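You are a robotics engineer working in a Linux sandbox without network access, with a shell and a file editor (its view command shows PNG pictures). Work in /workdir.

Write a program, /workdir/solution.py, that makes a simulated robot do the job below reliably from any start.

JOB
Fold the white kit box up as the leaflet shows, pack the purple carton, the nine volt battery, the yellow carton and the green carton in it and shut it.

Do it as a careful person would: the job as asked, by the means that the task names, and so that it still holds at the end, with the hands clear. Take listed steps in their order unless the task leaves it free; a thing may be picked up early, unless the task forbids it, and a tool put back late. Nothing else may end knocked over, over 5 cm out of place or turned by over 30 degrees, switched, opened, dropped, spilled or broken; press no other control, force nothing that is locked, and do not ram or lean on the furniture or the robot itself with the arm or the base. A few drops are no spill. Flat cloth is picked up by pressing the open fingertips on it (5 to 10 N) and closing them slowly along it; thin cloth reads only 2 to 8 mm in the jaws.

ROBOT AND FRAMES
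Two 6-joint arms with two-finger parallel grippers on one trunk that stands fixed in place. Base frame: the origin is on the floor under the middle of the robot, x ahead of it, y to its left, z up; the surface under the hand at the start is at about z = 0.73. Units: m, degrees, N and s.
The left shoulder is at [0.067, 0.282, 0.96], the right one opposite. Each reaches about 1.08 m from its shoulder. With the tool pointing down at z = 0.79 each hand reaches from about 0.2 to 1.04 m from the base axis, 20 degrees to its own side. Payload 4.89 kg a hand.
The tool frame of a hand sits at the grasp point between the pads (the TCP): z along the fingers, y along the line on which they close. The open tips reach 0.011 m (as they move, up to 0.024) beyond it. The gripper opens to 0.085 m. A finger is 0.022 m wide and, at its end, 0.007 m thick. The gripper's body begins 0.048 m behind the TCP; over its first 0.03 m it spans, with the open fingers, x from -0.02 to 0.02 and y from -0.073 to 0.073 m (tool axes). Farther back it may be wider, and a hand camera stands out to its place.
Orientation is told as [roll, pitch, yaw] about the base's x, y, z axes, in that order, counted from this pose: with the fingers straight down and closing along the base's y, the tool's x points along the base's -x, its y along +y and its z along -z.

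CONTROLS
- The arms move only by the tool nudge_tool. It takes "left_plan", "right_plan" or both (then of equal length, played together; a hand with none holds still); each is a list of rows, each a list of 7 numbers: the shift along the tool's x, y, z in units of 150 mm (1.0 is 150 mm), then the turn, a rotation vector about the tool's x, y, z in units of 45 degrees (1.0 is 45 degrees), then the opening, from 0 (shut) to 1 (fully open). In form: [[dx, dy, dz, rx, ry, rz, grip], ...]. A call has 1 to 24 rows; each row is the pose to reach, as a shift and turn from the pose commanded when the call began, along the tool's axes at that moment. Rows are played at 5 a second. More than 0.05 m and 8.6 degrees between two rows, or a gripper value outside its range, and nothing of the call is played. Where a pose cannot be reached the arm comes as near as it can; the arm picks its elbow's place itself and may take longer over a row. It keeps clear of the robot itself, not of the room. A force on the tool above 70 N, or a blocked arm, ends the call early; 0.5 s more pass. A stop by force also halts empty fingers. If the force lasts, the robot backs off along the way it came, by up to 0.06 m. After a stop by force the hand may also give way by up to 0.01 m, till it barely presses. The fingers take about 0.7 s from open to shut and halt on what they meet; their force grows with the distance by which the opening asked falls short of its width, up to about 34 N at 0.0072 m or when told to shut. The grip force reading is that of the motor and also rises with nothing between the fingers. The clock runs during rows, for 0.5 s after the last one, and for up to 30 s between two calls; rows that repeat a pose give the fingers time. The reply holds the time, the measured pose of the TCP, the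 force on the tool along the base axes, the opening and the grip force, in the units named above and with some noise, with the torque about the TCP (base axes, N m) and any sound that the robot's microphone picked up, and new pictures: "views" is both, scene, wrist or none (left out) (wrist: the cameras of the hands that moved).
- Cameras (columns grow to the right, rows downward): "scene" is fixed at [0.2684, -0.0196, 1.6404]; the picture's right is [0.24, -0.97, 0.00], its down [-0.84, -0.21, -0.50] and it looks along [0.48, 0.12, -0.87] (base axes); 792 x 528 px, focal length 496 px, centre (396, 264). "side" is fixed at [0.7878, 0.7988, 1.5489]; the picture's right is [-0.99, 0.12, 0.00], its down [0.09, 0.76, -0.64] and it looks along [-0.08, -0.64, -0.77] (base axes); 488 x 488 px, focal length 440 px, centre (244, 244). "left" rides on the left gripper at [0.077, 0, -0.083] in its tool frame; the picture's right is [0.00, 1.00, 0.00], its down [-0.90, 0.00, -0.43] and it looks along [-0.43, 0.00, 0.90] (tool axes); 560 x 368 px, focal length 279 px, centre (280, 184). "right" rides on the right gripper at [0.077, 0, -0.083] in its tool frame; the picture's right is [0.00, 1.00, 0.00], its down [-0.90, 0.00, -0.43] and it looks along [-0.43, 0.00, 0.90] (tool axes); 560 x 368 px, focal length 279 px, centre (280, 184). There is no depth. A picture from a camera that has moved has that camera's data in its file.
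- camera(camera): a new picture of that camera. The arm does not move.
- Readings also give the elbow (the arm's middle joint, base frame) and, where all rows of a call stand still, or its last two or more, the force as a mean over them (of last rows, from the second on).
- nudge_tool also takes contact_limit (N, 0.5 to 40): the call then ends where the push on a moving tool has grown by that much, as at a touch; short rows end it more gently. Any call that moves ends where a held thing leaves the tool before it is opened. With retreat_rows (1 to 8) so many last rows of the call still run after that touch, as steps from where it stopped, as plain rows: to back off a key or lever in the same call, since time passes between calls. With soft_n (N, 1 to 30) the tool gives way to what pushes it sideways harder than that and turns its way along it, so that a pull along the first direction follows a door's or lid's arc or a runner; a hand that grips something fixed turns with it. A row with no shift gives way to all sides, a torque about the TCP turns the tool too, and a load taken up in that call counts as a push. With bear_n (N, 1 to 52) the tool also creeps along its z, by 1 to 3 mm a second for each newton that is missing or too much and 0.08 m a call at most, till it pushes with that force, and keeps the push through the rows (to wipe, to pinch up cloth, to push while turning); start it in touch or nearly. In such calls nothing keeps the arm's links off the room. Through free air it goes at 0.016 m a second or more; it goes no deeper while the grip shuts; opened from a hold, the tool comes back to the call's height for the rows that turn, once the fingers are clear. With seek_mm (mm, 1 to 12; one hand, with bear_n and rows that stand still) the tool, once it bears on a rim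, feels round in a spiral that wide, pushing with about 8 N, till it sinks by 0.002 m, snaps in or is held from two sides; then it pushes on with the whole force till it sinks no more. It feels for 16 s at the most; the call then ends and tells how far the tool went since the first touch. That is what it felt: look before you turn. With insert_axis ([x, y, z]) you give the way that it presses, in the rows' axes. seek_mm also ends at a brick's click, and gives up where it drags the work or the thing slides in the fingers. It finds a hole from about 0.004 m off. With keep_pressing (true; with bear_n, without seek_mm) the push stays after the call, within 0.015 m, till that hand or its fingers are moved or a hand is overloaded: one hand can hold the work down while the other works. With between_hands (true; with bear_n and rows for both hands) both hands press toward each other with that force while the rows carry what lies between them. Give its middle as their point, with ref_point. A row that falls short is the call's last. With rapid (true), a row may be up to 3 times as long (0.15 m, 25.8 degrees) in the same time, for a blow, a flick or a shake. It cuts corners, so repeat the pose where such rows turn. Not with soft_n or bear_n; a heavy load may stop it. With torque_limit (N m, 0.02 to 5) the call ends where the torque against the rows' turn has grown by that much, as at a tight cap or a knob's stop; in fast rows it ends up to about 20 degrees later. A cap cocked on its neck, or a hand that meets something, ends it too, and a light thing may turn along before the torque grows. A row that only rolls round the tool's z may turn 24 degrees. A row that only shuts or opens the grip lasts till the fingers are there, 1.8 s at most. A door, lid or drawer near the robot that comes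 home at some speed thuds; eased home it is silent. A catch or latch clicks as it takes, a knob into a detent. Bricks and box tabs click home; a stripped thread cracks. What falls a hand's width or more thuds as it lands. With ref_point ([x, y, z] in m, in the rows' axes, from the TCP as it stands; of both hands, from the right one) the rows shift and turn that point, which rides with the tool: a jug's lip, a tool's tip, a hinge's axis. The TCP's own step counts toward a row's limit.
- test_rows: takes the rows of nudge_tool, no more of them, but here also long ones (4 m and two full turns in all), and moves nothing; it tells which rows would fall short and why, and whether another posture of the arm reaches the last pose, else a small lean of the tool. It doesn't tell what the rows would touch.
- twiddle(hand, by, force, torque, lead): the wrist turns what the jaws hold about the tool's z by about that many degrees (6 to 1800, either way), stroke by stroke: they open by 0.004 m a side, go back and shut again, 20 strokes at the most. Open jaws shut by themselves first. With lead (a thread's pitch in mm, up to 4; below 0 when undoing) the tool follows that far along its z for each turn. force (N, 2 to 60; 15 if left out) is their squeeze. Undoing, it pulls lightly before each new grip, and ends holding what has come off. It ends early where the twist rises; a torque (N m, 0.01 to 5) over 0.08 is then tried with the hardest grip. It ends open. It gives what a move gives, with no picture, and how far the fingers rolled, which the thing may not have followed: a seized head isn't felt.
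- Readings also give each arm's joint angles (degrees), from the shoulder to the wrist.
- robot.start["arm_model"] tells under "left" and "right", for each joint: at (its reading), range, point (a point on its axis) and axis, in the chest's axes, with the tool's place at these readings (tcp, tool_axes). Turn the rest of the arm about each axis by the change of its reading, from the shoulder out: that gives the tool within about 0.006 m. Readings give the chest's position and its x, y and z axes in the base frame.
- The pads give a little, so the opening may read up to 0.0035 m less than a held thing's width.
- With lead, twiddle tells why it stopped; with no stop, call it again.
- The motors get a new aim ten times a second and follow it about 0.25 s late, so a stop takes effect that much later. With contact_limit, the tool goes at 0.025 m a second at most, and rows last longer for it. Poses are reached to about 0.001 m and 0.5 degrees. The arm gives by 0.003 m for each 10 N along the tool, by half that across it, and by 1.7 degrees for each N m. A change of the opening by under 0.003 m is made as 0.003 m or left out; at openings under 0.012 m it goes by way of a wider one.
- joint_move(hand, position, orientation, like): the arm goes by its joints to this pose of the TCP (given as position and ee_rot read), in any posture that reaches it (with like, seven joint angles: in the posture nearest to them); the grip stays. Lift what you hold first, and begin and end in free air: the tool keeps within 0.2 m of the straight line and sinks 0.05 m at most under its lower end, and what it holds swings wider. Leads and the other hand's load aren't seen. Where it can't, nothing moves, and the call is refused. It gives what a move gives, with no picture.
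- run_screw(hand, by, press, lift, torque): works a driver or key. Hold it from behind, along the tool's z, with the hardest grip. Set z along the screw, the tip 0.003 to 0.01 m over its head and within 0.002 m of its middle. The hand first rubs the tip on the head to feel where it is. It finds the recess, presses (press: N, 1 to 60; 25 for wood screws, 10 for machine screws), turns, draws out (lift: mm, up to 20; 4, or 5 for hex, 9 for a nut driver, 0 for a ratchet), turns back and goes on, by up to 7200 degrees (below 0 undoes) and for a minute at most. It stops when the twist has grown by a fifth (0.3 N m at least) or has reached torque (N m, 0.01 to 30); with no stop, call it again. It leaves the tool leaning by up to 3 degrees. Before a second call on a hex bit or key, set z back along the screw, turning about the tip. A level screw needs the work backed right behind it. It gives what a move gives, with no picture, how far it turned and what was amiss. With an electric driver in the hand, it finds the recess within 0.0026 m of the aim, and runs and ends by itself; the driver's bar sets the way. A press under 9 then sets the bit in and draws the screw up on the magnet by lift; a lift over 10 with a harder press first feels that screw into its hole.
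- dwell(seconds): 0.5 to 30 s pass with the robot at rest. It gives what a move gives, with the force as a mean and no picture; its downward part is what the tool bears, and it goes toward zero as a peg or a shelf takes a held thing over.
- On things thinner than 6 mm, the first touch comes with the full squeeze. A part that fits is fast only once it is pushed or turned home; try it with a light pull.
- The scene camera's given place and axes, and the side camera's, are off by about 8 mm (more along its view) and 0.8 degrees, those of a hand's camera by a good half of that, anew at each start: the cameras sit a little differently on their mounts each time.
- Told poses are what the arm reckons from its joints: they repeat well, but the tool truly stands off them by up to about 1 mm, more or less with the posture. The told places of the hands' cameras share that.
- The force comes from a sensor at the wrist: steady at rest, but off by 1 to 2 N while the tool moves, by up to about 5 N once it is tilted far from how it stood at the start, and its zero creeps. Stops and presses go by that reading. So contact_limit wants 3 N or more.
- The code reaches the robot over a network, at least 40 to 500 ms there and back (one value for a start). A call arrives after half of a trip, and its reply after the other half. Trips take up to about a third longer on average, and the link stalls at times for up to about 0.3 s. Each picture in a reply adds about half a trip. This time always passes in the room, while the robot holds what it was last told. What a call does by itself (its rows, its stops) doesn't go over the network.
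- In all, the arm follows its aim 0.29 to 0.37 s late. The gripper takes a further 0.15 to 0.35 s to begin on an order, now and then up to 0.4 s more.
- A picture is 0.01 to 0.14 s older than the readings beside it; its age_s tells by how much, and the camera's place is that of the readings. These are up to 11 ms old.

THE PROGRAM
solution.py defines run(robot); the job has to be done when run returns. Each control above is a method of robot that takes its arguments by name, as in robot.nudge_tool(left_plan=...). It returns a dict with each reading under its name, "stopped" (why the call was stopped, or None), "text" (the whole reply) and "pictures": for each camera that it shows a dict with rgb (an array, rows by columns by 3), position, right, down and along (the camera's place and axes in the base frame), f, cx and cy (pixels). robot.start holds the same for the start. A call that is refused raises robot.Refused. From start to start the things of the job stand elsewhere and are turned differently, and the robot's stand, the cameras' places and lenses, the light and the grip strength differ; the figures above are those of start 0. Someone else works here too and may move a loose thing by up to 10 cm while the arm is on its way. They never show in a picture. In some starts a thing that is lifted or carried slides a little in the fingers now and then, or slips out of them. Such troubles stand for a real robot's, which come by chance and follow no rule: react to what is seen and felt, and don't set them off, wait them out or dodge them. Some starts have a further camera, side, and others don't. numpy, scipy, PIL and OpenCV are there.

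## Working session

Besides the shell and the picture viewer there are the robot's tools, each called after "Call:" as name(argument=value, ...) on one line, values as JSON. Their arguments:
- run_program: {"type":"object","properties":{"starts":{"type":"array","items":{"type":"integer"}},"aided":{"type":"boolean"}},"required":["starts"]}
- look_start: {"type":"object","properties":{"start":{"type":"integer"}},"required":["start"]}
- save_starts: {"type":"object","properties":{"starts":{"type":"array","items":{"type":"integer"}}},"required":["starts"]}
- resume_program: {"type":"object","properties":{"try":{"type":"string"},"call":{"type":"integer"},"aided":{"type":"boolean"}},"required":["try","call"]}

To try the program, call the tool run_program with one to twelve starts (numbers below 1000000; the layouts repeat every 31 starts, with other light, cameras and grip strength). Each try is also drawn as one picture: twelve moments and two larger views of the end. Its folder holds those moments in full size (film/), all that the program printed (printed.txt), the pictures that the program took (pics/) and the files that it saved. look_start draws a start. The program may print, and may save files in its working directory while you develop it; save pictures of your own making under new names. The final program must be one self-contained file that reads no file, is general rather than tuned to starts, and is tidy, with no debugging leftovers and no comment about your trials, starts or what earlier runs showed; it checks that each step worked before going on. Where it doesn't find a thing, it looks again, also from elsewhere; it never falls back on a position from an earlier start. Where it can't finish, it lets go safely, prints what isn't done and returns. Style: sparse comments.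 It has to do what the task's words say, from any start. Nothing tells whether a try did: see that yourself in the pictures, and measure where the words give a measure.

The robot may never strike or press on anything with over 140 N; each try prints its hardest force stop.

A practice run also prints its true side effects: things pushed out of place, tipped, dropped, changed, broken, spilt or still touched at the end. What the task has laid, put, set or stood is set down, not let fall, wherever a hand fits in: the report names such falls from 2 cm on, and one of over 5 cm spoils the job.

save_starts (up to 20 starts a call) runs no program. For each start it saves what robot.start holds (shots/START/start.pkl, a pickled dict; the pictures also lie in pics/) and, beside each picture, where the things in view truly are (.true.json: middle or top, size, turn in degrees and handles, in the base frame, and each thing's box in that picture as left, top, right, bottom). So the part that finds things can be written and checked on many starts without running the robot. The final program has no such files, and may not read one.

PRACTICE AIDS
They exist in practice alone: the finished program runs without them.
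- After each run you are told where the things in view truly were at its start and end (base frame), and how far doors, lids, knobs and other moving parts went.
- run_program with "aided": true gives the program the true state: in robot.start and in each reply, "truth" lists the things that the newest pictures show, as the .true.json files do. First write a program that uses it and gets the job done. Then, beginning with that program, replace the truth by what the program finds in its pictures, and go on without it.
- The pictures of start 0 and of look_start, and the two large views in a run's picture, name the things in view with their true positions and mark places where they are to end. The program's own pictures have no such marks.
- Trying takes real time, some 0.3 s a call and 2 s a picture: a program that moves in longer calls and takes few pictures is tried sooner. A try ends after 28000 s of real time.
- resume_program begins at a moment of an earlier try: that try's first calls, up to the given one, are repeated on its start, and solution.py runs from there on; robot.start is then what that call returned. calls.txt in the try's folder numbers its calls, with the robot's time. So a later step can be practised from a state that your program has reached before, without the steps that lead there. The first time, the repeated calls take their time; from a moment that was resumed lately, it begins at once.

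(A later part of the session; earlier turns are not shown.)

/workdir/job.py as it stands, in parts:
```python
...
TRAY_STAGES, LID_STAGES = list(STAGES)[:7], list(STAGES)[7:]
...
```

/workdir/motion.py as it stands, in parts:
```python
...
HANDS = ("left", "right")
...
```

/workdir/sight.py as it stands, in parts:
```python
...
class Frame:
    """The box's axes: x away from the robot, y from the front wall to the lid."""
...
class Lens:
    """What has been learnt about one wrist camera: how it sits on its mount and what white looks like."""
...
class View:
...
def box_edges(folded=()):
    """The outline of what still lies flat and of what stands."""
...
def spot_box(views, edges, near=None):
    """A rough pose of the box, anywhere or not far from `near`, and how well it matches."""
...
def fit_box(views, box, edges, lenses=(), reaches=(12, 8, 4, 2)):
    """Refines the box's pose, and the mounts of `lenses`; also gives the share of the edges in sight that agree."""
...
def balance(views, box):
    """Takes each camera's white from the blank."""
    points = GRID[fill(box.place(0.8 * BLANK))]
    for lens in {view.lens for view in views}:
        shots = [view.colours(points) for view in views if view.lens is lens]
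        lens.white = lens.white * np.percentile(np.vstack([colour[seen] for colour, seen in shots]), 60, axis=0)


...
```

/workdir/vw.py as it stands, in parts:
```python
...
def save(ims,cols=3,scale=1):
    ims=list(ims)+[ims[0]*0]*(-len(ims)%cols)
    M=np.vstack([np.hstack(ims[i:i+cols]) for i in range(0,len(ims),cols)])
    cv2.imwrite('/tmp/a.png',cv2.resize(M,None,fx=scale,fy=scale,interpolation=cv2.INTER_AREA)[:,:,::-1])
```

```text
truly, at the end (base frame, m): white kit box middle [0.728, -0.064, 0.731], turned -1.0 degrees; purple carton middle [0.689, -0.038, 0.741], turned -180.0 degrees; white kit box inside top [0.728, -0.062, 0.733], turned -1.0 degrees; nine volt battery middle [0.69, -0.097, 0.742], turned -1.0 degrees; yellow carton middle [0.765, -0.094, 0.743], turned 0.0 degrees; green carton middle [0.764, -0.036, 0.742], turned -2.0 degrees; white kit box wall top middle [0.728, -0.143, 0.779], turned to 93.0 degrees (shut 90.0, open 0.0); white kit box left front ear middle [0.67, -0.142, 0.756], turned to 89.6 degrees (shut 90.0, open 0.0); white kit box front wall middle [0.728, -0.146, 0.756], turned to 89.4 degrees (shut 90.0, open 0.0); white kit box inner wall middle [0.728, -0.139, 0.756], turned to 86.1 degrees (shut 90.0, open 0.0); white kit box lid flap middle [0.728, -0.134, 0.753], turned to 85.6 degrees (shut 90.0, open 0.0); white kit box right front ear middle [0.785, -0.143, 0.756], turned to 89.6 degrees (shut 90.0, open 0.0); white kit box left side middle [0.642, -0.063, 0.756], turned to 89.9 degrees (shut 90.0, open 0.0); white kit box lid middle [0.729, -0.058, 0.776], turned to 94.2 degrees (shut 90.0, open 0.0); white kit box left lid wing middle [0.648, -0.059, 0.758], turned to 95.5 degrees (shut 90.0, open 0.0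); white kit box right lid wing middle [0.807, -0.061, 0.758], turned to 100.1 degrees (shut 90.0, open 0.0)
truly, parts that move: white kit box left front ear turns from 90 (shut) to 0 (open) degrees: -0 at the start, -68.2 to 150.9 on the way, 89.6 at the end; white kit box left lid wing turns from 90 (shut) to 0 (open) degrees: 0 at the start, 0 to 160.5 on the way, 95.5 at the end; white kit box left back ear turns from 90 (shut) to 0 (open) degrees: 0 at the start, -68.2 to 163.6 on the way, 95.9 at the end; white kit box left side turns from 90 (shut) to 0 (open) degrees: 0 at the start, 0 to 157.6 on the way, 89.9 at the end; white kit box lid turns from 90 (shut) to 0 (open) degrees: 0 at the start, -0.6 to 94.2 on the way, 94.2 at the end; white kit box wall top turns from 90 (shut) to 0 (open) degrees: -0 at the start, -0 to 95.2 on the way, 93 at the end; white kit box inner wall turns from 90 (shut) to 0 (open) degrees: 0 at the start, 0 to 124.1 on the way, 86.1 at the end; white kit box front wall turns from 90 (shut) to 0 (open) degrees: -0 at the start, -0.8 to 90.7 on the way, 89.4 at the end
The box is folded, packed and shut.

start 1184: the program ran to its end; ended at 1037 s after 450 calls; force stops 0; side effects: none; picture: runs/062_start1184/film.png
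truly, at the start (base frame, m): white kit box middle [0.744, 0.046, 0.731], turned -32.0 degrees; purple carton middle [0.667, 0.446, 0.738], turned -179.0 degrees; white kit box inside top [0.745, 0.047, 0.733], turned -32.0 degrees; nine volt battery middle [0.865, 0.412, 0.739], turned -88.0 degrees; yellow carton middle [0.774, -0.219, 0.74], turned 102.0 degrees; green carton middle [0.912, -0.198, 0.739], turned 8.0 degrees; white kit box left back ear middle [0.707, 0.194, 0.731], turned to 0.0 degrees (shut 90.0, open 0.0); white kit box left lid wing middle [0.771, 0.277, 0.731], turned to 0.0 degrees (shut 90.0, open 0.0); white kit box inner wall middle [0.659, -0.09, 0.731], turned to 0.0 degrees (shut 90.0, open 0.0); white kit box left side middle [0.65, 0.105, 0.731], turned to 0.0 degrees (shut 90.0, open 0.0); white kit box wall top middle [0.673, -0.067, 0.731], turned to -0.0 degrees (shut 90.0, open 0.0); white kit box left front ear middle [0.593, 0.014, 0.731], turned to -0.0 degrees (shut 90.0, open 0.0); white kit box front wall middle [0.688, -0.044, 0.731], turned to -0.0 degrees (shut 90.0, open 0.0); white kit box back wall middle [0.8, 0.135, 0.731], turned to -0.0 degrees (shut 90.0, open 0.0); white kit box right front ear middle [0.781, -0.104, 0.731], turned to -0.0 degrees (shut 90.0, open 0.0); white kit box lid middle [0.854, 0.221, 0.731], turned to 0.0 degrees (shut 90.0, open 0.0)
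truly, at the end (base frame, m): white kit box middle [0.681, -0.064, 0.731], turned 0.0 degrees; purple carton middle [0.641, -0.04, 0.741], turned -179.0 degrees; white kit box inside top [0.681, -0.063, 0.733], turned 0.0 degrees; nine volt battery middle [0.645, -0.1, 0.742], turned 0.0 degrees; yellow carton middle [0.718, -0.095, 0.743], turned 0.0 degrees; green carton middle [0.717, -0.038, 0.742], turned -1.0 degrees; white kit box wall top middle [0.681, -0.143, 0.779], turned to 92.9 degrees (shut 90.0, open 0.0); white kit box left front ear middle [0.624, -0.143, 0.756], turned to 89.6 degrees (shut 90.0, open 0.0); white kit box front wall middle [0.681, -0.146, 0.756], turned to 89.4 degrees (shut 90.0, open 0.0); white kit box inner wall middle [0.681, -0.139, 0.756], turned to 86.2 degrees (shut 90.0, open 0.0); white kit box lid flap middle [0.681, -0.135, 0.753], turned to 85.3 degrees (shut 90.0, open 0.0); white kit box right front ear middle [0.739, -0.143, 0.756], turned to 89.6 degrees (shut 90.0, open 0.0); white kit box left side middle [0.595, -0.064, 0.756], turned to 90.0 degrees (shut 90.0, open 0.0); white kit box lid middle [0.681, -0.058, 0.776], turned to 94.4 degrees (shut 90.0, open 0.0); white kit box left lid wing middle [0.601, -0.06, 0.758], turned to 95.7 degrees (shut 90.0, open 0.0); white kit box right lid wing middle [0.76, -0.06, 0.758], turned to 100.3 degrees (shut 90.0, open 0.0)
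truly, parts that move: white kit box left back ear turns from 90 (shut) to 0 (open) degrees: 0 at the start, -70.1 to 165 on the way, 93.7 at the end; white kit box left lid wing turns from 90 (shut) to 0 (open) degrees: 0 at the start, 0 to 160.9 on the way, 95.7 at the end; white kit box inner wall turns from 90 (shut) to 0 (open) degrees: 0 at the start, 0 to 126.3 on the way, 86.2 at the end; white kit box left side turns from 90 (shut) to 0 (open) degrees: 0 at the start, 0 to 158.1 on the way, 90 at the end; white kit box wall top turns from 90 (shut) to 0 (open) degrees: -0 at the start, -0 to 95.1 on the way, 92.9 at the end; white kit box left front ear turns from 90 (shut) to 0 (open) degrees: -0 at the start, -70.1 to 153.9 on the way, 89.6 at the end; white kit box front wall turns from 90 (shut) to 0 (open) degrees: -0 at the start, -1.3 to 90.6 on the way, 89.4 at the end; white kit box back wall turns from 90 (shut) to 0 (open) degrees: -0 at the start, -2 to 91.2 on the way, 88 at the end
The box is folded, packed and shut.

start 1216: the program ran to its end; ended at 2332 s after 979 calls; force stops 0; side effects: none; picture: runs/062_start1216/film.png
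truly, at the start (base frame, m): white kit box middle [0.802, -0.063, 0.731], turned 8.0 degrees; purple carton middle [0.93, 0.307, 0.738], turned 40.0 degrees; white kit box inside top [0.802, -0.061, 0.733], turned 8.0 degrees; nine volt battery middle [0.668, 0.257, 0.739], turned 115.0 degrees; yellow carton middle [0.671, -0.292, 0.74], turned 119.0 degrees; green carton middle [0.87, -0.329, 0.739], turned 150.0 degrees; white kit box left front ear middle [0.708, -0.185, 0.731], turned to -0.0 degrees (shut 90.0, open 0.0); white kit box left side middle [0.693, -0.078, 0.731], turned to 0.0 degrees (shut 90.0, open 0.0); white kit box inner wall middle [0.825, -0.221, 0.731], turned to 0.0 degrees (shut 90.0, open 0.0); white kit box wall top middle [0.821, -0.195, 0.731], turned to -0.0 degrees (shut 90.0, open 0.0); white kit box front wall middle [0.817, -0.168, 0.731], turned to -0.0 degrees (shut 90.0, open 0.0); white kit box left lid wing middle [0.673, 0.13, 0.731], turned to 0.0 degrees (shut 90.0, open 0.0); white kit box left back ear middle [0.678, 0.026, 0.731], turned to 0.0 degrees (shut 90.0, open 0.0); white kit box lid flap middle [0.76, 0.236, 0.731], turned to 0.0 degrees (shut 90.0, open 0.0); white kit box lid middle [0.773, 0.141, 0.731], turned to 0.0 degrees (shut 90.0, open 0.0); white kit box back wall middle [0.788, 0.042, 0.731], turned to -0.0 degrees (shut 90.0, open 0.0)
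truly, at the end (base frame, m): white kit box middle [0.679, -0.036, 0.731], turned 0.0 degrees; purple carton middle [0.643, -0.037, 0.741], turned 0.0 degrees; white kit box inside top [0.679, -0.034, 0.733], turned 0.0 degrees; nine volt battery middle [0.881, 0.158, 0.739], turned 168.0 degrees; yellow carton middle [0.727, -0.32, 0.74], turned 120.0 degrees; green carton middle [0.87, -0.329, 0.739], turned 150.0 degrees; white kit box right lid wing middle [0.758, 0.174, 0.75], turned to 99.8 degrees (shut 90.0, open 0.0); leaflet middle [1.06, -0.011, 0.863], turned -95.0 degrees; white kit box right back ear middle [0.739, 0.04, 0.755], turned to 95.1 degrees (shut 90.0, open 0.0); white kit box wall top middle [0.68, -0.147, 0.772], turned to 56.9 degrees (shut 90.0, open 0.0); white kit box inner wall middle [0.68, -0.125, 0.785], turned to 47.3 degrees (shut 90.0, open 0.0); white kit box right side middle [0.766, -0.036, 0.756], turned to 90.5 degrees (shut 90.0, open 0.0); white kit box left front ear middle [0.622, -0.115, 0.755], turned to 87.7 degrees (shut 90.0, open 0.0); white kit box front wall middle [0.68, -0.133, 0.75], turned to 50.4 degrees (shut 90.0, open 0.0); white kit box lid middle [0.679, 0.17, 0.731], turned to -0.0 degrees (shut 90.0, open 0.0); white kit box back wall middle [0.679, 0.07, 0.731], turned to 0.0 degrees (shut 90.0, open 0.0)
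truly, parts that move: white kit box left front ear turns from 90 (shut) to 0 (open) degrees: -0 at the start, -70.1 to 153.3 on the way, 87.7 at the end; white kit box left side turns from 90 (shut) to 0 (open) degrees: 0 at the start, 0 to 158.1 on the way, 90.5 at the end; white kit box inner wall turns from 90 (shut) to 0 (open) degrees: 0 at the start, 0 to 79.7 on the way, 47.3 at the end; white kit box wall top turns from 90 (shut) to 0 (open) degrees: -0 at the start, -0 to 97.7 on the way, 56.9 at the end; white kit box front wall turns from 90 (shut) to 0 (open) degrees: -0 at the start, -1.2 to 90.6 on the way, 50.4 at the end; white kit box left lid wing turns from 90 (shut) to 0 (open) degrees: 0 at the start, 0 to 161.1 on the way, 95.9 at the end; white kit box left back ear turns from 90 (shut) to 0 (open) degrees: 0 at the start, -70.1 to 163.8 on the way, 96.7 at the end; white kit box lid flap turns from 90 (shut) to 0 (open) degrees: 0 at the start, 0 to 95.9 on the way, 50.3 at the end
Trying to pack the nine volt battery: the nine volt battery would not go into its place.
Trying to pack the nine volt battery: the nine volt battery would not go into its place.
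Trying to pack the nine volt battery: the nine volt battery would not go into its place.
Not done: pack the nine volt battery; pack the yellow carton; pack the green carton; check that all is inside; shut the box.

start 1248: the program ran to its end; ended at 1055 s after 455 calls; force stops 0; side effects: none; picture: runs/062_start1248/film.png
truly, at the start (base frame, m): white kit box middle [0.814, -0.147, 0.731], turned 26.0 degrees; purple carton middle [0.737, 0.322, 0.738], turned -6.0 degrees; white kit box inside top [0.813, -0.146, 0.733], turned 26.0 degrees; nine volt battery middle [0.749, 0.218, 0.739], turned -87.0 degrees; yellow carton middle [0.71, -0.387, 0.74], turned -59.0 degrees; green carton middle [0.888, -0.378, 0.739], turned 151.0 degrees; white kit box lid flap middle [0.681, 0.124, 0.731], turned to 0.0 degrees (shut 90.0, open 0.0); white kit box left lid wing middle [0.632, -0.004, 0.731], turned to 0.0 degrees (shut 90.0, open 0.0); white kit box left front ear middle [0.762, -0.292, 0.731], turned to -0.0 degrees (shut 90.0, open 0.0); white kit box lid middle [0.723, 0.038, 0.731], turned to -0.0 degrees (shut 90.0, open 0.0); white kit box left side middle [0.715, -0.196, 0.731], turned to 0.0 degrees (shut 90.0, open 0.0); white kit box right lid wing middle [0.812, 0.085, 0.731], turned to 0.0 degrees (shut 90.0, open 0.0); white kit box inner wall middle [0.885, -0.291, 0.731], turned to 0.0 degrees (shut 90.0, open 0.0); white kit box wall top middle [0.873, -0.267, 0.731], turned to -0.0 degrees (shut 90.0, open 0.0); white kit box front wall middle [0.861, -0.242, 0.731], turned to -0.0 degrees (shut 90.0, open 0.0); white kit box left back ear middle [0.669, -0.101, 0.731], turned to 0.0 degrees (shut 90.0,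 open 0.0)
truly, at the end (base frame, m): white kit box middle [0.728, -0.072, 0.731], turned 0.0 degrees; purple carton middle [0.69, -0.047, 0.741], turned 1.0 degrees; white kit box inside top [0.728, -0.07, 0.733], turned 0.0 degrees; nine volt battery middle [0.693, -0.107, 0.742], turned 1.0 degrees; yellow carton middle [0.763, -0.102, 0.743], turned 0.0 degrees; green carton middle [0.763, -0.045, 0.742], turned -179.0 degrees; white kit box wall top middle [0.729, -0.151, 0.779], turned to 93.0 degrees (shut 90.0, open 0.0); white kit box left front ear middle [0.672, -0.151, 0.756], turned to 89.6 degrees (shut 90.0, open 0.0); white kit box front wall middle [0.729, -0.154, 0.756], turned to 89.4 degrees (shut 90.0, open 0.0); white kit box inner wall middle [0.729, -0.147, 0.756], turned to 86.2 degrees (shut 90.0, open 0.0); white kit box lid flap middle [0.729, -0.142, 0.753], turned to 85.3 degrees (shut 90.0, open 0.0); white kit box right front ear middle [0.786, -0.15, 0.756], turned to 89.6 degrees (shut 90.0, open 0.0); white kit box left side middle [0.642, -0.073, 0.756], turned to 89.8 degrees (shut 90.0, open 0.0); white kit box left lid wing middle [0.648, -0.068, 0.758], turned to 95.6 degrees (shut 90.0, open 0.0); white kit box lid middle [0.728, -0.065, 0.776], turned to 94.4 degrees (shut 90.0, open 0.0); white kit box right lid wing middle [0.807, -0.067, 0.758], turned to 98.6 degrees (shut 90.0, open 0.0)
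truly, parts that move: white kit box lid flap turns from 90 (shut) to 0 (open) degrees: 0 at the start, 0 to 104.8 on the way, 85.3 at the end; white kit box left lid wing turns from 90 (shut) to 0 (open) degrees: 0 at the start, -0.2 to 160.7 on the way, 95.6 at the end; white kit box left front ear turns from 90 (shut) to 0 (open) degrees: -0 at the start, -68.7 to 152.3 on the way, 89.6 at the end; white kit box lid turns from 90 (shut) to 0 (open) degrees: -0 at the start, -0.4 to 94.4 on the way, 94.4 at the end; white kit box left side turns from 90 (shut) to 0 (open) degrees: 0 at the start, -0.1 to 157.7 on the way, 89.8 at the end; white kit box right lid wing turns from 90 (shut) to 0 (open) degrees: 0 at the start, 0 to 165.8 on the way, 98.6 at the end; white kit box inner wall turns from 90 (shut) to 0 (open) degrees: 0 at the start, 0 to 125.4 on the way, 86.2 at the end; white kit box wall top turns from 90 (shut) to 0 (open) degrees: -0 at the start, -0 to 95.1 on the way, 93 at the end
The box is folded, packed and shut.

start 1280: the program ran to its end; ended at 1148 s after 474 calls; force stops 0; side effects: none; picture: runs/062_start1280/film.png
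truly, at the start (base frame, m): white kit box middle [0.768, -0.161, 0.731], turned 19.0 degrees; purple carton middle [0.997, 0.217, 0.738], turned -39.0 degrees; white kit box inside top [0.767, -0.159, 0.733], turned 19.0 degrees; nine volt battery middle [0.885, 0.217, 0.739], turned 149.0 degrees; yellow carton middle [0.764, -0.413, 0.74], turned 150.0 degrees; green carton middle [0.858, -0.412, 0.739], turned -78.0 degrees; white kit box left front ear middle [0.697, -0.298, 0.731], turned to -0.0 degrees (shut 90.0, open 0.0); white kit box inner wall middle [0.819, -0.313, 0.731], turned to -0.0 degrees (shut 90.0, open 0.0); white kit box wall top middle [0.81, -0.287, 0.731], turned to -0.0 degrees (shut 90.0, open 0.0); white kit box front wall middle [0.801, -0.261, 0.731], turned to -0.0 degrees (shut 90.0, open 0.0); white kit box left side middle [0.663, -0.196, 0.731], turned to 0.0 degrees (shut 90.0, open 0.0); white kit box right front ear middle [0.907, -0.227, 0.731], turned to -0.0 degrees (shut 90.0, open 0.0); white kit box left back ear middle [0.629, -0.097, 0.731], turned to 0.0 degrees (shut 90.0, open 0.0)
truly, at the end (base frame, m): white kit box middle [0.729, -0.063, 0.731], turned -1.0 degrees; purple carton middle [0.691, -0.037, 0.741], turned -1.0 degrees; white kit box inside top [0.729, -0.061, 0.733], turned -1.0 degrees; nine volt battery middle [0.687, -0.098, 0.742], turned 179.0 degrees; yellow carton middle [0.764, -0.094, 0.743], turned 179.0 degrees; green carton middle [0.765, -0.036, 0.742], turned 180.0 degrees; white kit box wall top middle [0.728, -0.141, 0.779], turned to 93.0 degrees (shut 90.0, open 0.0); white kit box left front ear middle [0.67, -0.14, 0.756], turned to 89.6 degrees (shut 90.0, open 0.0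); white kit box front wall middle [0.728, -0.145, 0.756], turned to 89.4 degrees (shut 90.0, open 0.0); white kit box inner wall middle [0.728, -0.138, 0.756], turned to 86.2 degrees (shut 90.0, open 0.0); white kit box lid flap middle [0.728, -0.133, 0.753], turned to 85.3 degrees (shut 90.0, open 0.0); white kit box right front ear middle [0.785, -0.142, 0.756], turned to 89.6 degrees (shut 90.0, open 0.0); white kit box left side middle [0.642, -0.062, 0.756], turned to 89.8 degrees (shut 90.0, open 0.0); white kit box lid middle [0.729, -0.056, 0.776], turned to 94.4 degrees (shut 90.0, open 0.0); white kit box left lid wing middle [0.649, -0.057, 0.758], turned to 95.8 degrees (shut 90.0, open 0.0); white kit box right lid wing middle [0.808, -0.06, 0.758], turned to 99.4 degrees (shut 90.0, open 0.0)
truly, parts that move: white kit box left front ear turns from 90 (shut) to 0 (open) degrees: -0 at the start, -71 to 152.6 on the way, 89.6 at the end; white kit box inner wall turns from 90 (shut) to 0 (open) degrees: -0 at the start, -0 to 126.3 on the way, 86.2 at the end; white kit box wall top turns from 90 (shut) to 0 (open) degrees: -0 at the start, -0 to 95.2 on the way, 93 at the end; white kit box front wall turns from 90 (shut) to 0 (open) degrees: -0 at the start, -1.2 to 90.6 on the way, 89.4 at the end; white kit box left side turns from 90 (shut) to 0 (open) degrees: 0 at the start, -0.1 to 158.4 on the way, 89.8 at the end; white kit box right front ear turns from 90 (shut) to 0 (open) degrees: -0 at the start, -71.6 to 150.6 on the way, 89.6 at the end; white kit box left back ear turns from 90 (shut) to 0 (open) degrees: 0 at the start, -71 to 163.5 on the way, 93.6 at the end; white kit box lid flap turns from 90 (shut) to 0 (open) degrees: 0 at the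 start, 0 to 104.1 on the way, 85.3 at the end
The box is folded, packed and shut.

start 1312: the program ran to its end; ended at 1324 s after 501 calls; force stops 0; side effects: none; picture: runs/062_start1312/film.png
truly, at the start (base frame, m): white kit box middle [0.757, 0.058, 0.731], turned -13.0 degrees; purple carton middle [0.632, 0.333, 0.738], turned 162.0 degrees; white kit box inside top [0.757, 0.06, 0.733], turned -13.0 degrees; nine volt battery middle [0.764, 0.438, 0.739], turned 97.0 degrees; yellow carton middle [0.762, -0.197, 0.74], turned 49.0 degrees; green carton middle [0.861, -0.171, 0.739], turned 79.0 degrees; white kit box left front ear middle [0.625, -0.021, 0.731], turned to -0.0 degrees (shut 90.0, open 0.0); white kit box left lid wing middle [0.707, 0.285, 0.731], turned to 0.0 degrees (shut 90.0, open 0.0); white kit box lid flap middle [0.826, 0.352, 0.731], turned to 0.0 degrees (shut 90.0, open 0.0); white kit box inner wall middle [0.72, -0.098, 0.731], turned to 0.0 degrees (shut 90.0, open 0.0); white kit box wall top middle [0.726, -0.072, 0.731], turned to -0.0 degrees (shut 90.0, open 0.0); white kit box front wall middle [0.733, -0.045, 0.731], turned to -0.0 degrees (shut 90.0, open 0.0); white kit box lid middle [0.804, 0.259, 0.731], turned to 0.0 degrees (shut 90.0, open 0.0); white kit box left side middle [0.649, 0.083, 0.731], turned to 0.0 degrees (shut 90.0, open 0.0); white kit box left back ear middle [0.673, 0.186, 0.731], turned to 0.0 degrees (shut 90.0, open 0.0); white kit box back wall middle [0.781, 0.161, 0.731], turned to -0.0 degrees (shut 90.0, open 0.0)
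truly, at the end (base frame, m): white kit box middle [0.68, -0.062, 0.731], turned 0.0 degrees; purple carton middle [0.643, -0.036, 0.741], turned -179.0 degrees; white kit box inside top [0.68, -0.061, 0.733], turned 0.0 degrees; nine volt battery middle [0.639, -0.096, 0.742], turned -179.0 degrees; yellow carton middle [0.714, -0.091, 0.743], turned 1.0 degrees; green carton middle [0.715, -0.033, 0.742], turned 0.0 degrees; white kit box wall top middle [0.681, -0.141, 0.779], turned to 92.9 degrees (shut 90.0, open 0.0); white kit box left front ear middle [0.623, -0.141, 0.756], turned to 89.6 degrees (shut 90.0, open 0.0); white kit box front wall middle [0.681, -0.144, 0.756], turned to 89.4 degrees (shut 90.0, open 0.0); white kit box inner wall middle [0.681, -0.137, 0.756], turned to 86.3 degrees (shut 90.0, open 0.0); white kit box lid flap middle [0.681, -0.133, 0.753], turned to 85.4 degrees (shut 90.0, open 0.0); white kit box right front ear middle [0.738, -0.14, 0.756], turned to 89.6 degrees (shut 90.0, open 0.0); white kit box left side middle [0.594, -0.063, 0.756], turned to 89.8 degrees (shut 90.0, open 0.0); white kit box lid middle [0.68, -0.056, 0.776], turned to 94.4 degrees (shut 90.0, open 0.0); white kit box left lid wing middle [0.6, -0.059, 0.758], turned to 95.6 degrees (shut 90.0, open 0.0); white kit box right lid wing middle [0.759, -0.058, 0.758], turned to 100.7 degrees (shut 90.0, open 0.0)
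truly, parts that move: white kit box left front ear turns from 90 (shut) to 0 (open) degrees: -0 at the start, -71.3 to 154.3 on the way, 89.6 at the end; white kit box left lid wing turns from 90 (shut) to 0 (open) degrees: 0 at the start, 0 to 160.5 on the way, 95.6 at the end; white kit box lid flap turns from 90 (shut) to 0 (open) degrees: 0 at the start, 0 to 103.2 on the way, 85.4 at the end; white kit box inner wall turns from 90 (shut) to 0 (open) degrees: 0 at the start, 0 to 129.3 on the way, 86.3 at the end; white kit box wall top turns from 90 (shut) to 0 (open) degrees: -0 at the start, -0 to 95.2 on the way, 92.9 at the end; white kit box front wall turns from 90 (shut) to 0 (open) degrees: -0 at the start, -1.3 to 90.6 on the way, 89.4 at the end; white kit box lid turns from 90 (shut) to 0 (open) degrees: 0 at the start, -0.7 to 94.4 on the way, 94.4 at the end; white kit box left side turns from 90 (shut) to 0 (open) degrees: 0 at the start, 0 to 158.5 on the way, 89.8 at the end
The box is folded, packed and shut.

start 1344: the program ran to its end; ended at 1054 s after 467 calls; force stops 0; side effects: none; picture: runs/062_start1344/film.png
truly, at the start (base frame, m): white kit box middle [0.819, -0.097, 0.731], turned 21.0 degrees; purple carton middle [0.844, 0.336, 0.738], turned -102.0 degrees; white kit box inside top [0.819, -0.096, 0.733], turned 21.0 degrees; nine volt battery middle [0.898, 0.196, 0.739], turned -154.0 degrees; yellow carton middle [0.657, -0.139, 0.74], turned 111.0 degrees; green carton middle [0.979, -0.339, 0.739], turned -20.0 degrees; white kit box left front ear middle [0.754, -0.237, 0.731], turned to -0.0 degrees (shut 90.0, open 0.0); white kit box left side middle [0.716, -0.136, 0.731], turned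 to 0.0 degrees (shut 90.0, open 0.0); white kit box front wall middle [0.857, -0.196, 0.731], turned to -0.0 degrees (shut 90.0, open 0.0); white kit box wall top middle [0.867, -0.222, 0.731], turned to -0.0 degrees (shut 90.0, open 0.0); white kit box inner wall middle [0.876, -0.247, 0.731], turned to 0.0 degrees (shut 90.0, open 0.0); white kit box left back ear middle [0.679, -0.038, 0.731], turned to 0.0 degrees (shut 90.0, open 0.0); white kit box lid flap middle [0.713, 0.185, 0.731], turned to 0.0 degrees (shut 90.0, open 0.0); white kit box left lid wing middle [0.652, 0.063, 0.731], turned to 0.0 degrees (shut 90.0, open 0.0); white kit box lid middle [0.747, 0.096, 0.731], turned to 0.0 degrees (shut 90.0, open 0.0); white kit box back wall middle [0.782, 0.002, 0.731], turned to -0.0 degrees (shut 90.0, open 0.0)
truly, at the end (base frame, m): white kit box middle [0.681, -0.065, 0.731], turned 1.0 degrees; purple carton middle [0.643, -0.04, 0.741], turned 0.0 degrees; white kit box inside top [0.681, -0.064, 0.733], turned 1.0 degrees; nine volt battery middle [0.64, -0.1, 0.742], turned -180.0 degrees; yellow carton middle [0.716, -0.095, 0.743], turned 1.0 degrees; green carton middle [0.716, -0.038, 0.742], turned 1.0 degrees; white kit box wall top middle [0.682, -0.144, 0.779], turned to 92.9 degrees (shut 90.0, open 0.0); white kit box left front ear middle [0.624, -0.144, 0.756], turned to 89.6 degrees (shut 90.0, open 0.0); white kit box front wall middle [0.682, -0.147, 0.756], turned to 89.4 degrees (shut 90.0, open 0.0); white kit box inner wall middle [0.682, -0.14, 0.756], turned to 86.2 degrees (shut 90.0, open 0.0); white kit box lid flap middle [0.682, -0.136, 0.753], turned to 85.4 degrees (shut 90.0, open 0.0); white kit box right front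 ear middle [0.739, -0.143, 0.756], turned to 89.6 degrees (shut 90.0, open 0.0); white kit box left side middle [0.595, -0.066, 0.756], turned to 89.9 degrees (shut 90.0, open 0.0); white kit box left lid wing middle [0.601, -0.062, 0.758], turned to 95.1 degrees (shut 90.0, open 0.0); white kit box lid middle [0.681, -0.059, 0.776], turned to 94.4 degrees (shut 90.0, open 0.0); white kit box right lid wing middle [0.76, -0.06, 0.758], turned to 98.6 degrees (shut 90.0, open 0.0)
truly, parts that move: white kit box left front ear turns from 90 (shut) to 0 (open) degrees: -0 at the start, -69.4 to 151.6 on the way, 89.6 at the end; white kit box left side turns from 90 (shut) to 0 (open) degrees: 0 at the start, 0 to 157.9 on the way, 89.9 at the end; white kit box front wall turns from 90 (shut) to 0 (open) degrees: -0 at the start, -1.2 to 90.6 on the way, 89.4 at the end; white kit box wall top turns from 90 (shut) to 0 (open) degrees: -0 at the start, -0 to 95.2 on the way, 92.9 at the end; white kit box inner wall turns from 90 (shut) to 0 (open) degrees: 0 at the start, 0 to 125 on the way, 86.2 at the end; white kit box left back ear turns from 90 (shut) to 0 (open) degrees: 0 at the start, -69.4 to 164.3 on the way, 94.4 at the end; white kit box lid flap turns from 90 (shut) to 0 (open) degrees: 0 at the start, 0 to 102.4 on the way, 85.4 at the end; white kit box left lid wing turns from 90 (shut) to 0 (open) degrees: 0 at the start, 0 to 160 on the way, 95.1 at the end
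The box is folded, packed and shut.
```

View /workdir/runs/062_start1216/film.png

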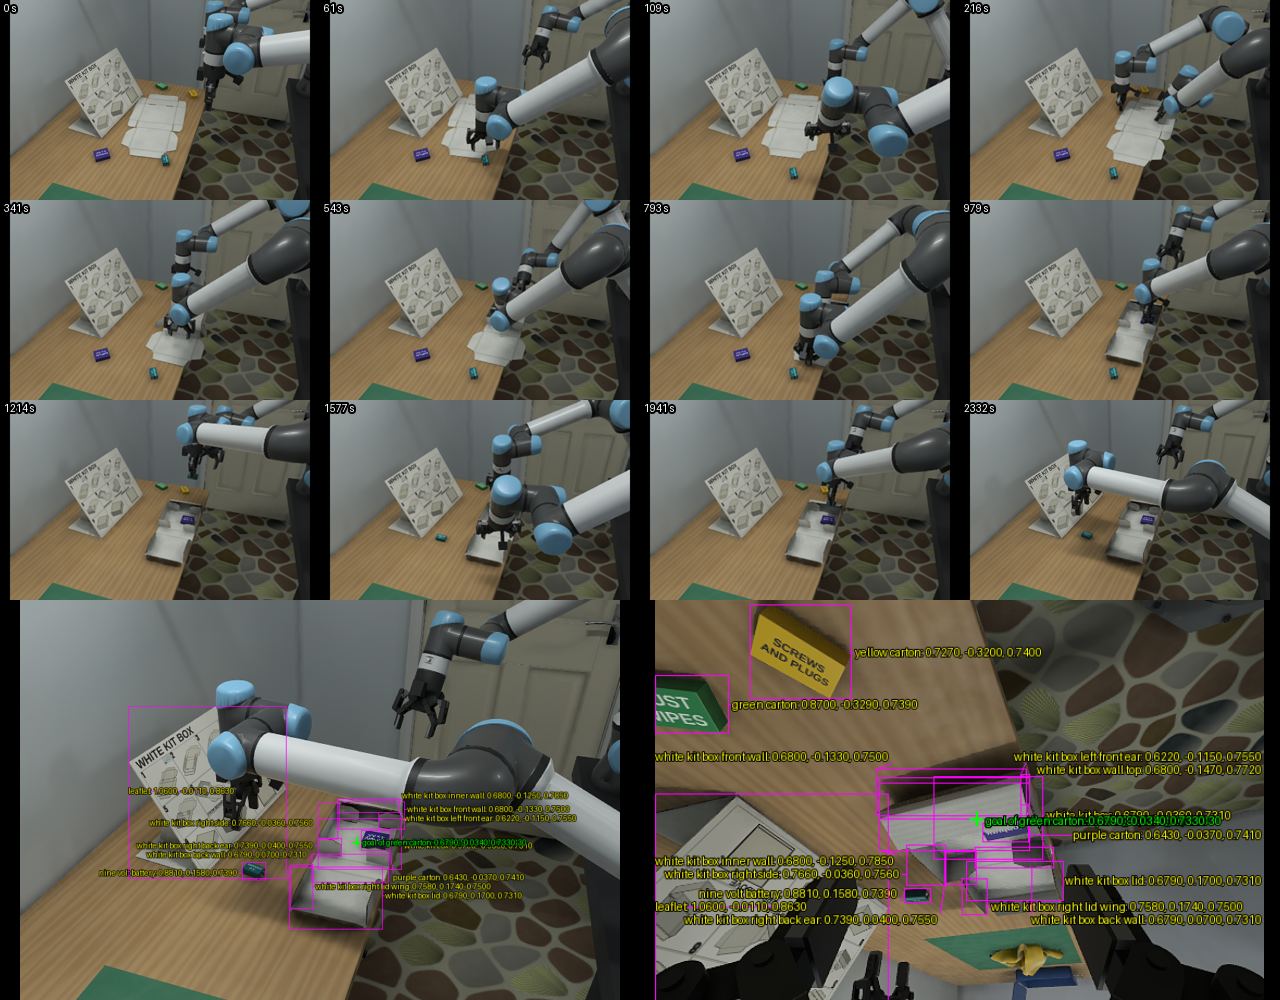

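```bash
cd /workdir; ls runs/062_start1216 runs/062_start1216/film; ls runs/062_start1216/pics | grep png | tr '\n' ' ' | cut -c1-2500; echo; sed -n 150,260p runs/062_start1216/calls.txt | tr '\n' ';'
```

```text
runs/062_start1216:
calls.txt
film
film.png
pics
printed.txt
solution.py

runs/062_start1216/film:
00_0s.png
01_61s.png
02_109s.png
03_216s.png
04_341s.png
05_543s.png
06_793s.png
07_979s.png
08_1214s.png
09_1577s.png
10_1941s.png
11_2332s.png
000_left.png 000_right.png 000_scene.png 000_side.png 002_left.png 003_right.png 006_left.png 007_right.png 009_left.png 010_right.png 013_left.png 015_left.png 018_left.png 022_right.png 024_right.png 027_right.png 043_left.png 044_right.png 046_left.png 049_left.png 057_left.png 061_left.png 068_left.png 073_right.png 075_right.png 083_right.png 087_right.png 094_right.png 097_left.png 098_right.png 1001_left.png 1003_left.png 1010_left.png 1016_left.png 1019_left.png 1025_left.png 1028_right.png 1031_left.png 1033_left.png 1042_left.png 1044_left.png 1046_left.png 1048_left.png 110_left.png 111_right.png 121_left.png 122_right.png 127_right.png 153_left.png 154_right.png 159_left.png 171_left.png 172_right.png 177_right.png 190_left.png 191_right.png 195_left.png 210_left.png 211_right.png 216_right.png 226_left.png 227_right.png 231_right.png 241_left.png 242_right.png 250_left.png 251_right.png 255_right.png 281_left.png 282_right.png 285_right.png 293_left.png 294_right.png 296_right.png 302_left.png 323_left.png 324_right.png 326_right.png 332_right.png 344_left.png 345_right.png 347_right.png 352_left.png 373_left.png 374_right.png 376_right.png 385_left.png 386_right.png 388_right.png 393_left.png 405_right.png 415_right.png 418_left.png 420_left.png 427_left.png 430_left.png 437_left.png 440_right.png 443_left.png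 445_left.png 452_left.png 458_left.png 461_left.png 467_left.png 470_right.png 473_left.png 475_left.png 482_left.png 488_left.png 491_left.png 497_left.png 500_right.png 503_left.png 505_left.png 513_left.png 518_left.png 521_left.png 527_left.png 530_right.png 533_left.png 535_left.png 543_left.png 548_left.png 551_left.png 556_left.png 559_right.png 562_left.png 564_left.png 572_left.png 577_left.png 580_left.png 586_left.png 589_right.png 592_left.png 594_left.png 601_left.png 607_left.png 610_left.png 616_left.png 619_right.png 622_left.png 624_left.png 631_left.png 637_left.png 640_left.png 646_left.png 650_right.png 653_left.png 655_left.png 662_left.png 667_left.png 671_left.png 677_left.png 680_right.png 683_left.png 685_left.png 692_left.png 697_left.png 703_left.png 707_right.png 710_left.png 712_left.png 719_left.png 724_left.png 727_left.png 733_left.png 736_right.png 739_left.png 741_left.png 749_left.png 754_left.png 757_left.png 763_left.png 766_right.png 769_left.png 771_left.png 778_left.png 784_left.png 787_left.png 793_left.png 796_right.png 799_left.png 801_left.png 808_left.png 813_left.png 816_left.png 822_left.pn

150 352.1 s nudge_tool;151 356.1 s nudge_tool;152 357.3 s nudge_tool;153 359.2 s nudge_tool;154 362.2 s nudge_tool;155 362.5 s camera;156 362.9 s camera;157 367.1 s nudge_tool;158 370.5 s nudge_tool;159 373.8 s nudge_tool;160 374.1 s camera;161 379.3 s nudge_tool;162 384.2 s nudge_tool;163 392.0 s dwell;164 394.7 s nudge_tool;165 397.8 s nudge_tool;166 402.7 s nudge_tool;167 410.5 s dwell;168 413.3 s nudge_tool;169 417.0 s nudge_tool;170 418.3 s nudge_tool;171 420.2 s nudge_tool;172 422.9 s nudge_tool;173 423.2 s camera;174 423.7 s camera;175 429.8 s nudge_tool;176 433.1 s nudge_tool;177 436.4 s nudge_tool;178 436.7 s camera;179 441.1 s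 nudge_tool;180 446.3 s nudge_tool;181 449.1 s dwell;182 451.8 s nudge_tool;183 457.0 s nudge_tool;184 458.3 s nudge_tool;185 460.2 s nudge_tool;186 464.3 s nudge_tool;187 464.6 s camera;188 465.1 s camera;189 469.6 s nudge_tool;190 472.9 s nudge_tool;191 476.2 s nudge_tool;192 476.5 s camera;193 481.0 s nudge_tool;194 486.1 s nudge_tool;195 488.9 s dwell;196 491.8 s nudge_tool;197 496.1 s nudge_tool;198 497.4 s nudge_tool;199 499.3 s nudge_tool;200 502.8 s nudge_tool;201 503.1 s camera;202 503.6 s camera;203 508.5 s nudge_tool;204 510.6 s nudge_tool;205 513.5 s nudge_tool;206 515.7 s nudge_tool;207 517.6 s nudge_tool;208 520.7 s nudge_tool;209 521.0 s camera;210 521.5 s camera;211 525.9 s nudge_tool;212 529.2 s nudge_tool;213 532.5 s nudge_tool;214 532.8 s camera;215 537.8 s nudge_tool;216 543.5 s nudge_tool;217 544.8 s nudge_tool;218 549.9 s nudge_tool;219 552.1 s nudge_tool;220 553.8 s nudge_tool;221 555.5 s nudge_tool;222 557.5 s nudge_tool;223 561.0 s nudge_tool;224 564.3 s nudge_tool;225 566.6 s nudge_tool;226 569.9 s nudge_tool;227 571.8 s nudge_tool;228 574.6 s nudge_tool;229 577.9 s nudge_tool;230 581.8 s nudge_tool;231 584.7 s nudge_tool;232 588.0 s nudge_tool;233 591.0 s nudge_tool;234 592.3 s nudge_tool;235 597.3 s nudge_tool;236 599.6 s nudge_tool;237 602.7 s nudge_tool;238 603.0 s camera;239 603.5 s camera;240 606.7 s nudge_tool;241 607.0 s camera;242 610.3 s nudge_tool;243 614.0 s nudge_tool;244 616.4 s nudge_tool;245 619.3 s nudge_tool;246 621.4 s nudge_tool;247 623.3 s nudge_tool;248 626.4 s nudge_tool;249 626.7 s camera;250 627.2 s camera;251 630.5 s nudge_tool;252 630.8 s camera;253 634.0 s nudge_tool;254 638.8 s nudge_tool;255 642.3 s nudge_tool;256 646.2 s nudge_tool;257 646.5 s camera;258 651.5 s nudge_tool;259 654.6 s nudge_tool;260 656.1 s nudge_tool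;
```

```bash
cd /workdir && python - <<'E'
from PIL import Image,ImageDraw
d='runs/062_start1216/pics/'
n=['227_right','231_right','242_right','251_right','255_right','282_right','285_right','296_right','388_right']
W=Image.new('RGB',(560*3,368*3))
for i,k in enumerate(n):
    im=Image.open(d+k+'.png').convert('RGB'); ImageDraw.Draw(im).text((5,5),k,fill=(255,0,0)); W.paste(im,(560*(i%3),368*(i//3)))
W.save('/tmp/m1216.png')
E
```

```text
(no output)
```

View /tmp/m1216.png

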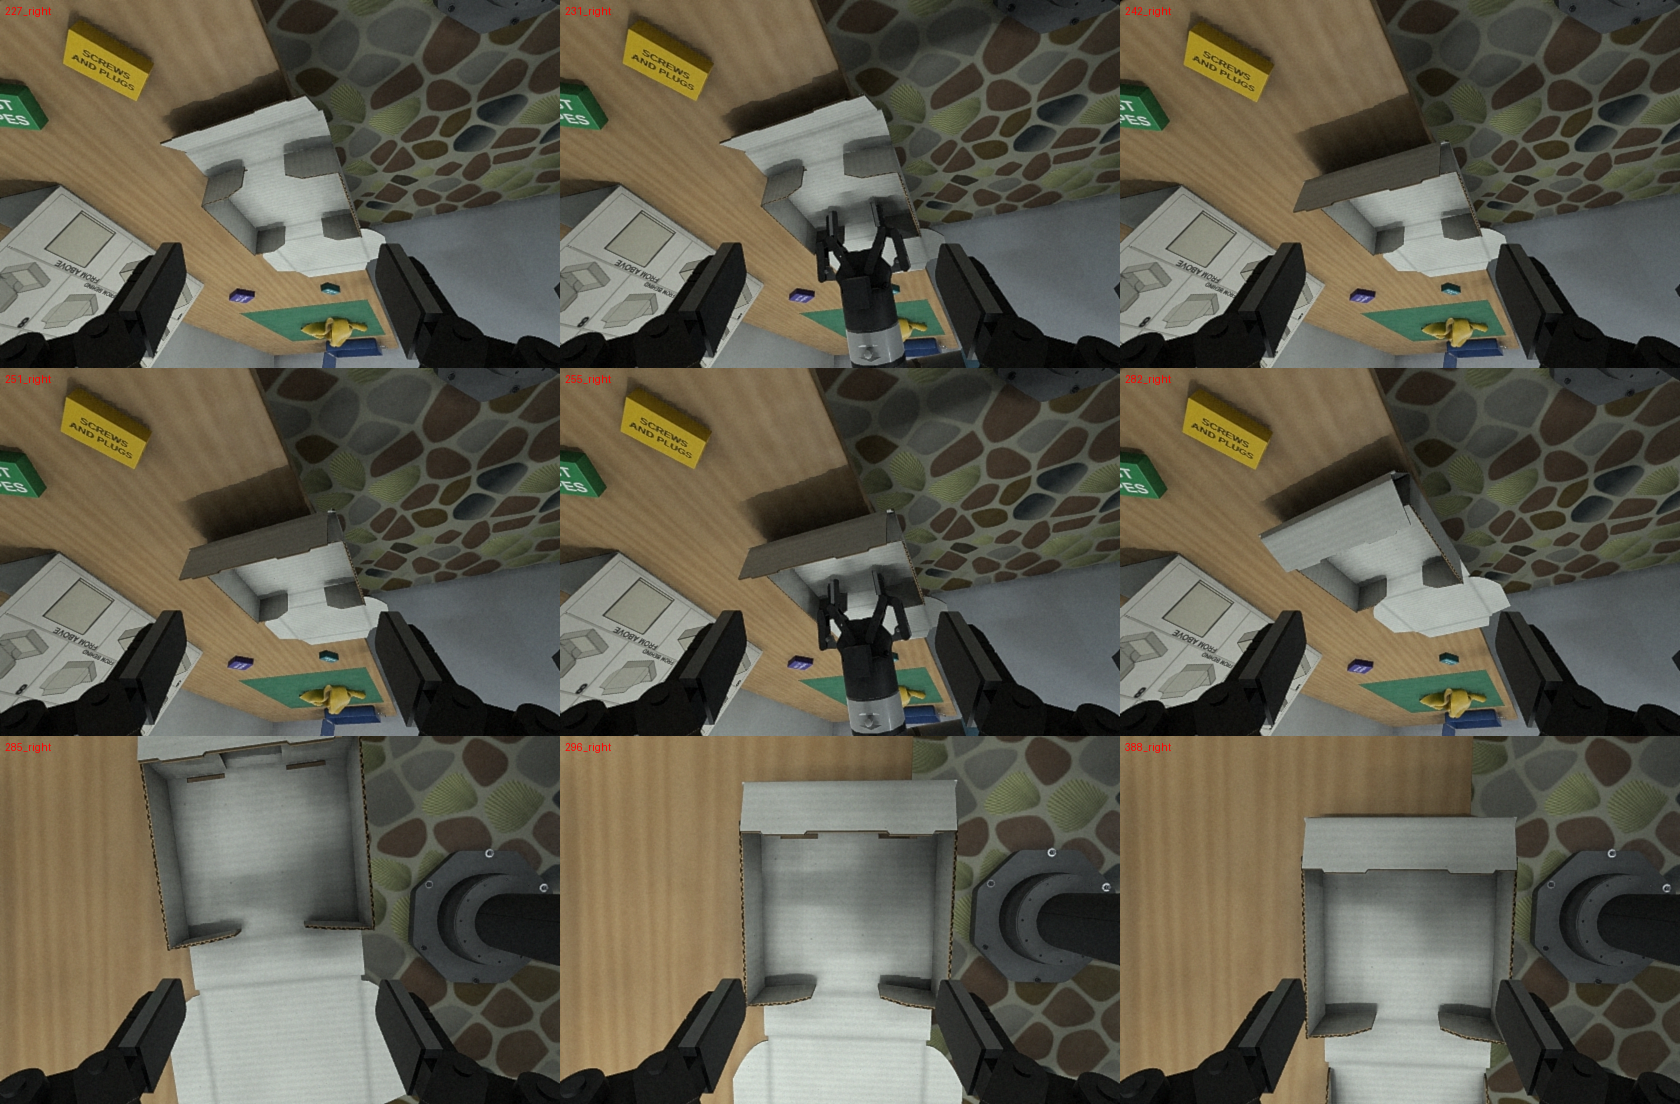

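```bash
cd /workdir && cat > t_replay.py <<'E'
"""rebuild lens + box estimates of a merged run from its saved pictures"""
import sys,json,glob,os,pickle
from PIL import Image
from job import *
def load(d,k):
    j=json.load(open(f'{d}/pics/{k}.json')); j['rgb']=np.array(Image.open(f'{d}/pics/{k}.png').convert('RGB')); return j
def names(d): return sorted((os.path.basename(p)[:-4] for p in glob.glob(d+'/pics/*.png')),key=lambda k:int(k.split('_')[0]))
def calibrate(d):
    L={h:Lens() for h in HANDS}; ns=[k for k in names(d) if not k.startswith('000')][:12]
    V=[View(load(d,k),L[k.split('_')[1]]) for k in ns]
    box,m=spot_box(V[:6],box_edges()); balance(V,box); box,ag=fit_box(V,box,box_edges(),list(L.values()))
    return L,box,V,ag
E
cat runs/062_start1216/pics/251_right.json; echo; ls runs/062_start1248/pics | grep png | tr '\n' ' '
```

```text
{"position": [0.5383, -0.3743, 0.9784], "right": [-0.9295, 0.3686, 0.0006], "down": [0.2289, 0.5758, 0.7849], "along": [0.2891, 0.7297, -0.6196], "f": 279.0, "cx": 280.0, "cy": 184.0, "age_s": 0.122}
000_left.png 000_right.png 000_scene.png 000_side.png 002_left.png 003_right.png 006_left.png 007_right.png 009_left.png 010_right.png 013_left.png 015_left.png 018_left.png 022_right.png 024_right.png 027_right.png 042_left.png 043_right.png 046_left.png 048_left.png 056_left.png 059_left.png 067_left.png 069_left.png 070_right.png 083_left.png 084_right.png 095_left.png 096_right.png 101_right.png 128_left.png 129_right.png 134_left.png 147_left.png 148_right.png 152_right.png 165_left.png 166_right.png 171_left.png 187_left.png 188_right.png 192_right.png 202_left.png 203_right.png 208_right.png 218_left.png 219_right.png 227_left.png 228_right.png 232_right.png 257_left.png 258_right.png 260_right.png 265_left.png 288_left.png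 289_right.png 291_right.png 300_left.png 301_right.png 303_right.png 309_right.png 321_left.png 322_right.png 324_right.png 330_left.png 350_left.png 351_right.png 353_right.png 358_left.png 370_right.png 380_right.png 383_left.png 385_left.png 392_left.png 395_left.png 402_left.png 405_right.png 408_left.png 410_left.png 417_left.png 420_left.png 427_left.png 430_right.png 433_right.png 435_right.png 441_right.png 444_right.png 451_right.png 454_right.png 457_right.png 459_right.png 465_right.png 468_right.png 475_right.png 477_right.png 479_right.png 481_right.png 483_right.png 486_right.png 508_right.png 510_right.png 
```

```bash
cd /workdir && python - <<'E'
from PIL import Image,ImageDraw
n=[('1216','211_right'),('1216','227_right'),('1216','242_right'),('1216','251_right'),('1248','188_right'),('1248','203_right'),('1248','219_right'),('1248','228_right')]
W=Image.new('RGB',(450*4,390*2))
for i,(r,k) in enumerate(n):
    im=Image.open(f'runs/062_start{r}/pics/'+k+'.png').convert('RGB').crop((140,60,410,294)).resize((450,390),Image.LANCZOS); ImageDraw.Draw(im).text((5,5),r+k,fill=(255,0,0)); W.paste(im,(450*(i%4),390*(i//4)))
W.save('/tmp/m1216.png')
from t_replay import *
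np.set_printoptions(precision=4,suppress=True)
d='runs/062_start1216'
L,box,V,ag=calibrate(d); print(box.pose,ag,[l.mount for l in L.values()])
seq=[(110,111,0),(121,122,0),(153,154,1),(171,172,2),(190,191,3),(210,211,4),(226,227,5),(241,242,6),(250,251,6),(281,282,7),(293,294,7)]
box=Frame((0.65,-0.03,90))
for l,r,n in seq:
    folded=TRAY_STAGES[:n]; vs=[View(load(d,f'{l:03d}_left'),L['left']),View(load(d,f'{r:03d}_right'),L['right'])]
    e=box_edges(folded); fits=[fit_box(vs,box,e,reaches=rr) for rr in ((4,2),(12,8,4,2))]+[fit_box(vs,spot_box(vs,e,box)[0],e)]
    box=max(fits,key=lambda f:f[1])[0]; print(l,n,[(f[0].pose,round(f[1],2)) for f in fits])
pickle.dump(L,open('/tmp/L1216.pkl','wb'))
E
```

```text
[ 0.8023 -0.0624 98.1516] 0.9910025706940874 [array([ 0.0005, -0.0084,  0.0014,  0.0114,  0.0058,  0.0009]), array([ 0.0003, -0.0025, -0.0058,  0.011 , -0.0072, -0.003 ])]
110 0 [(array([ 0.6497, -0.0346, 89.2807]), np.float64(0.02)), (array([ 0.6682, -0.064 , 91.2701]), np.float64(0.98)), (array([ 0.6682, -0.064 , 91.2703]), np.float64(0.98))]
121 0 [(array([ 0.6519, -0.0608, 90.5707]), np.float64(0.49)), (array([ 0.649 , -0.0609, 89.8829]), np.float64(0.98)), (array([ 0.649 , -0.0609, 89.8826]), np.float64(0.98))]
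153 1 [(array([ 0.6513, -0.0629, 89.4128]), np.float64(0.99)), (array([ 0.6513, -0.0629, 89.4144]), np.float64(0.99)), (array([ 0.6513, -0.0629, 89.4142]), np.float64(0.99))]
171 2 [(array([ 0.6513, -0.0622, 89.2576]), np.float64(0.89)), (array([ 0.6513, -0.0622, 89.2586]), np.float64(0.89)), (array([ 0.6513, -0.0622, 89.2588]), np.float64(0.89))]
190 3 [(array([ 0.6519, -0.0624, 89.3538]), np.float64(0.93)), (array([ 0.6519, -0.0624, 89.3555]), np.float64(0.93)), (array([ 0.6519, -0.0624, 89.3561]), np.float64(0.93))]
210 4 [(array([ 0.6517, -0.0617, 89.2861]), np.float64(0.8)), (array([ 0.6517, -0.0617, 89.2884]), np.float64(0.8)), (array([ 0.6517, -0.0617, 89.2874]), np.float64(0.8))]
226 5 [(array([ 0.6538, -0.0636, 89.4637]), np.float64(0.97)), (array([ 0.6538, -0.0636, 89.4597]), np.float64(0.97)), (array([ 0.6538, -0.0636, 89.4698]), np.float64(0.97))]
241 6 [(array([ 0.6559, -0.066 , 90.1733]), np.float64(0.97)), (array([ 0.6559, -0.066 , 90.1612]), np.float64(0.97)), (array([ 0.6559, -0.066 , 90.1612]), np.float64(0.97))]
250 6 [(array([ 0.6485, -0.0614, 89.9432]), np.float64(0.97)), (array([ 0.6484, -0.0614, 89.9392]), np.float64(0.97)), (array([ 0.6485, -0.0614, 89.943 ]), np.float64(0.97))]
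281 7 [(array([ 0.6407, -0.0692, 89.0987]), np.float64(0.01)), (array([ 0.6695, -0.1219, 96.2276]), np.float64(0.86)), (array([ 0.6695, -0.1218, 96.2292]), np.float64(0.86))]
293 7 [(array([ 0.6581, -0.1255, 92.2384]), np.float64(0.0)), (array([ 0.6489, -0.0619, 90.0524]), np.float64(0.85)), (array([ 0.6489, -0.0619, 90.0484]), np.float64(0.85))]
```

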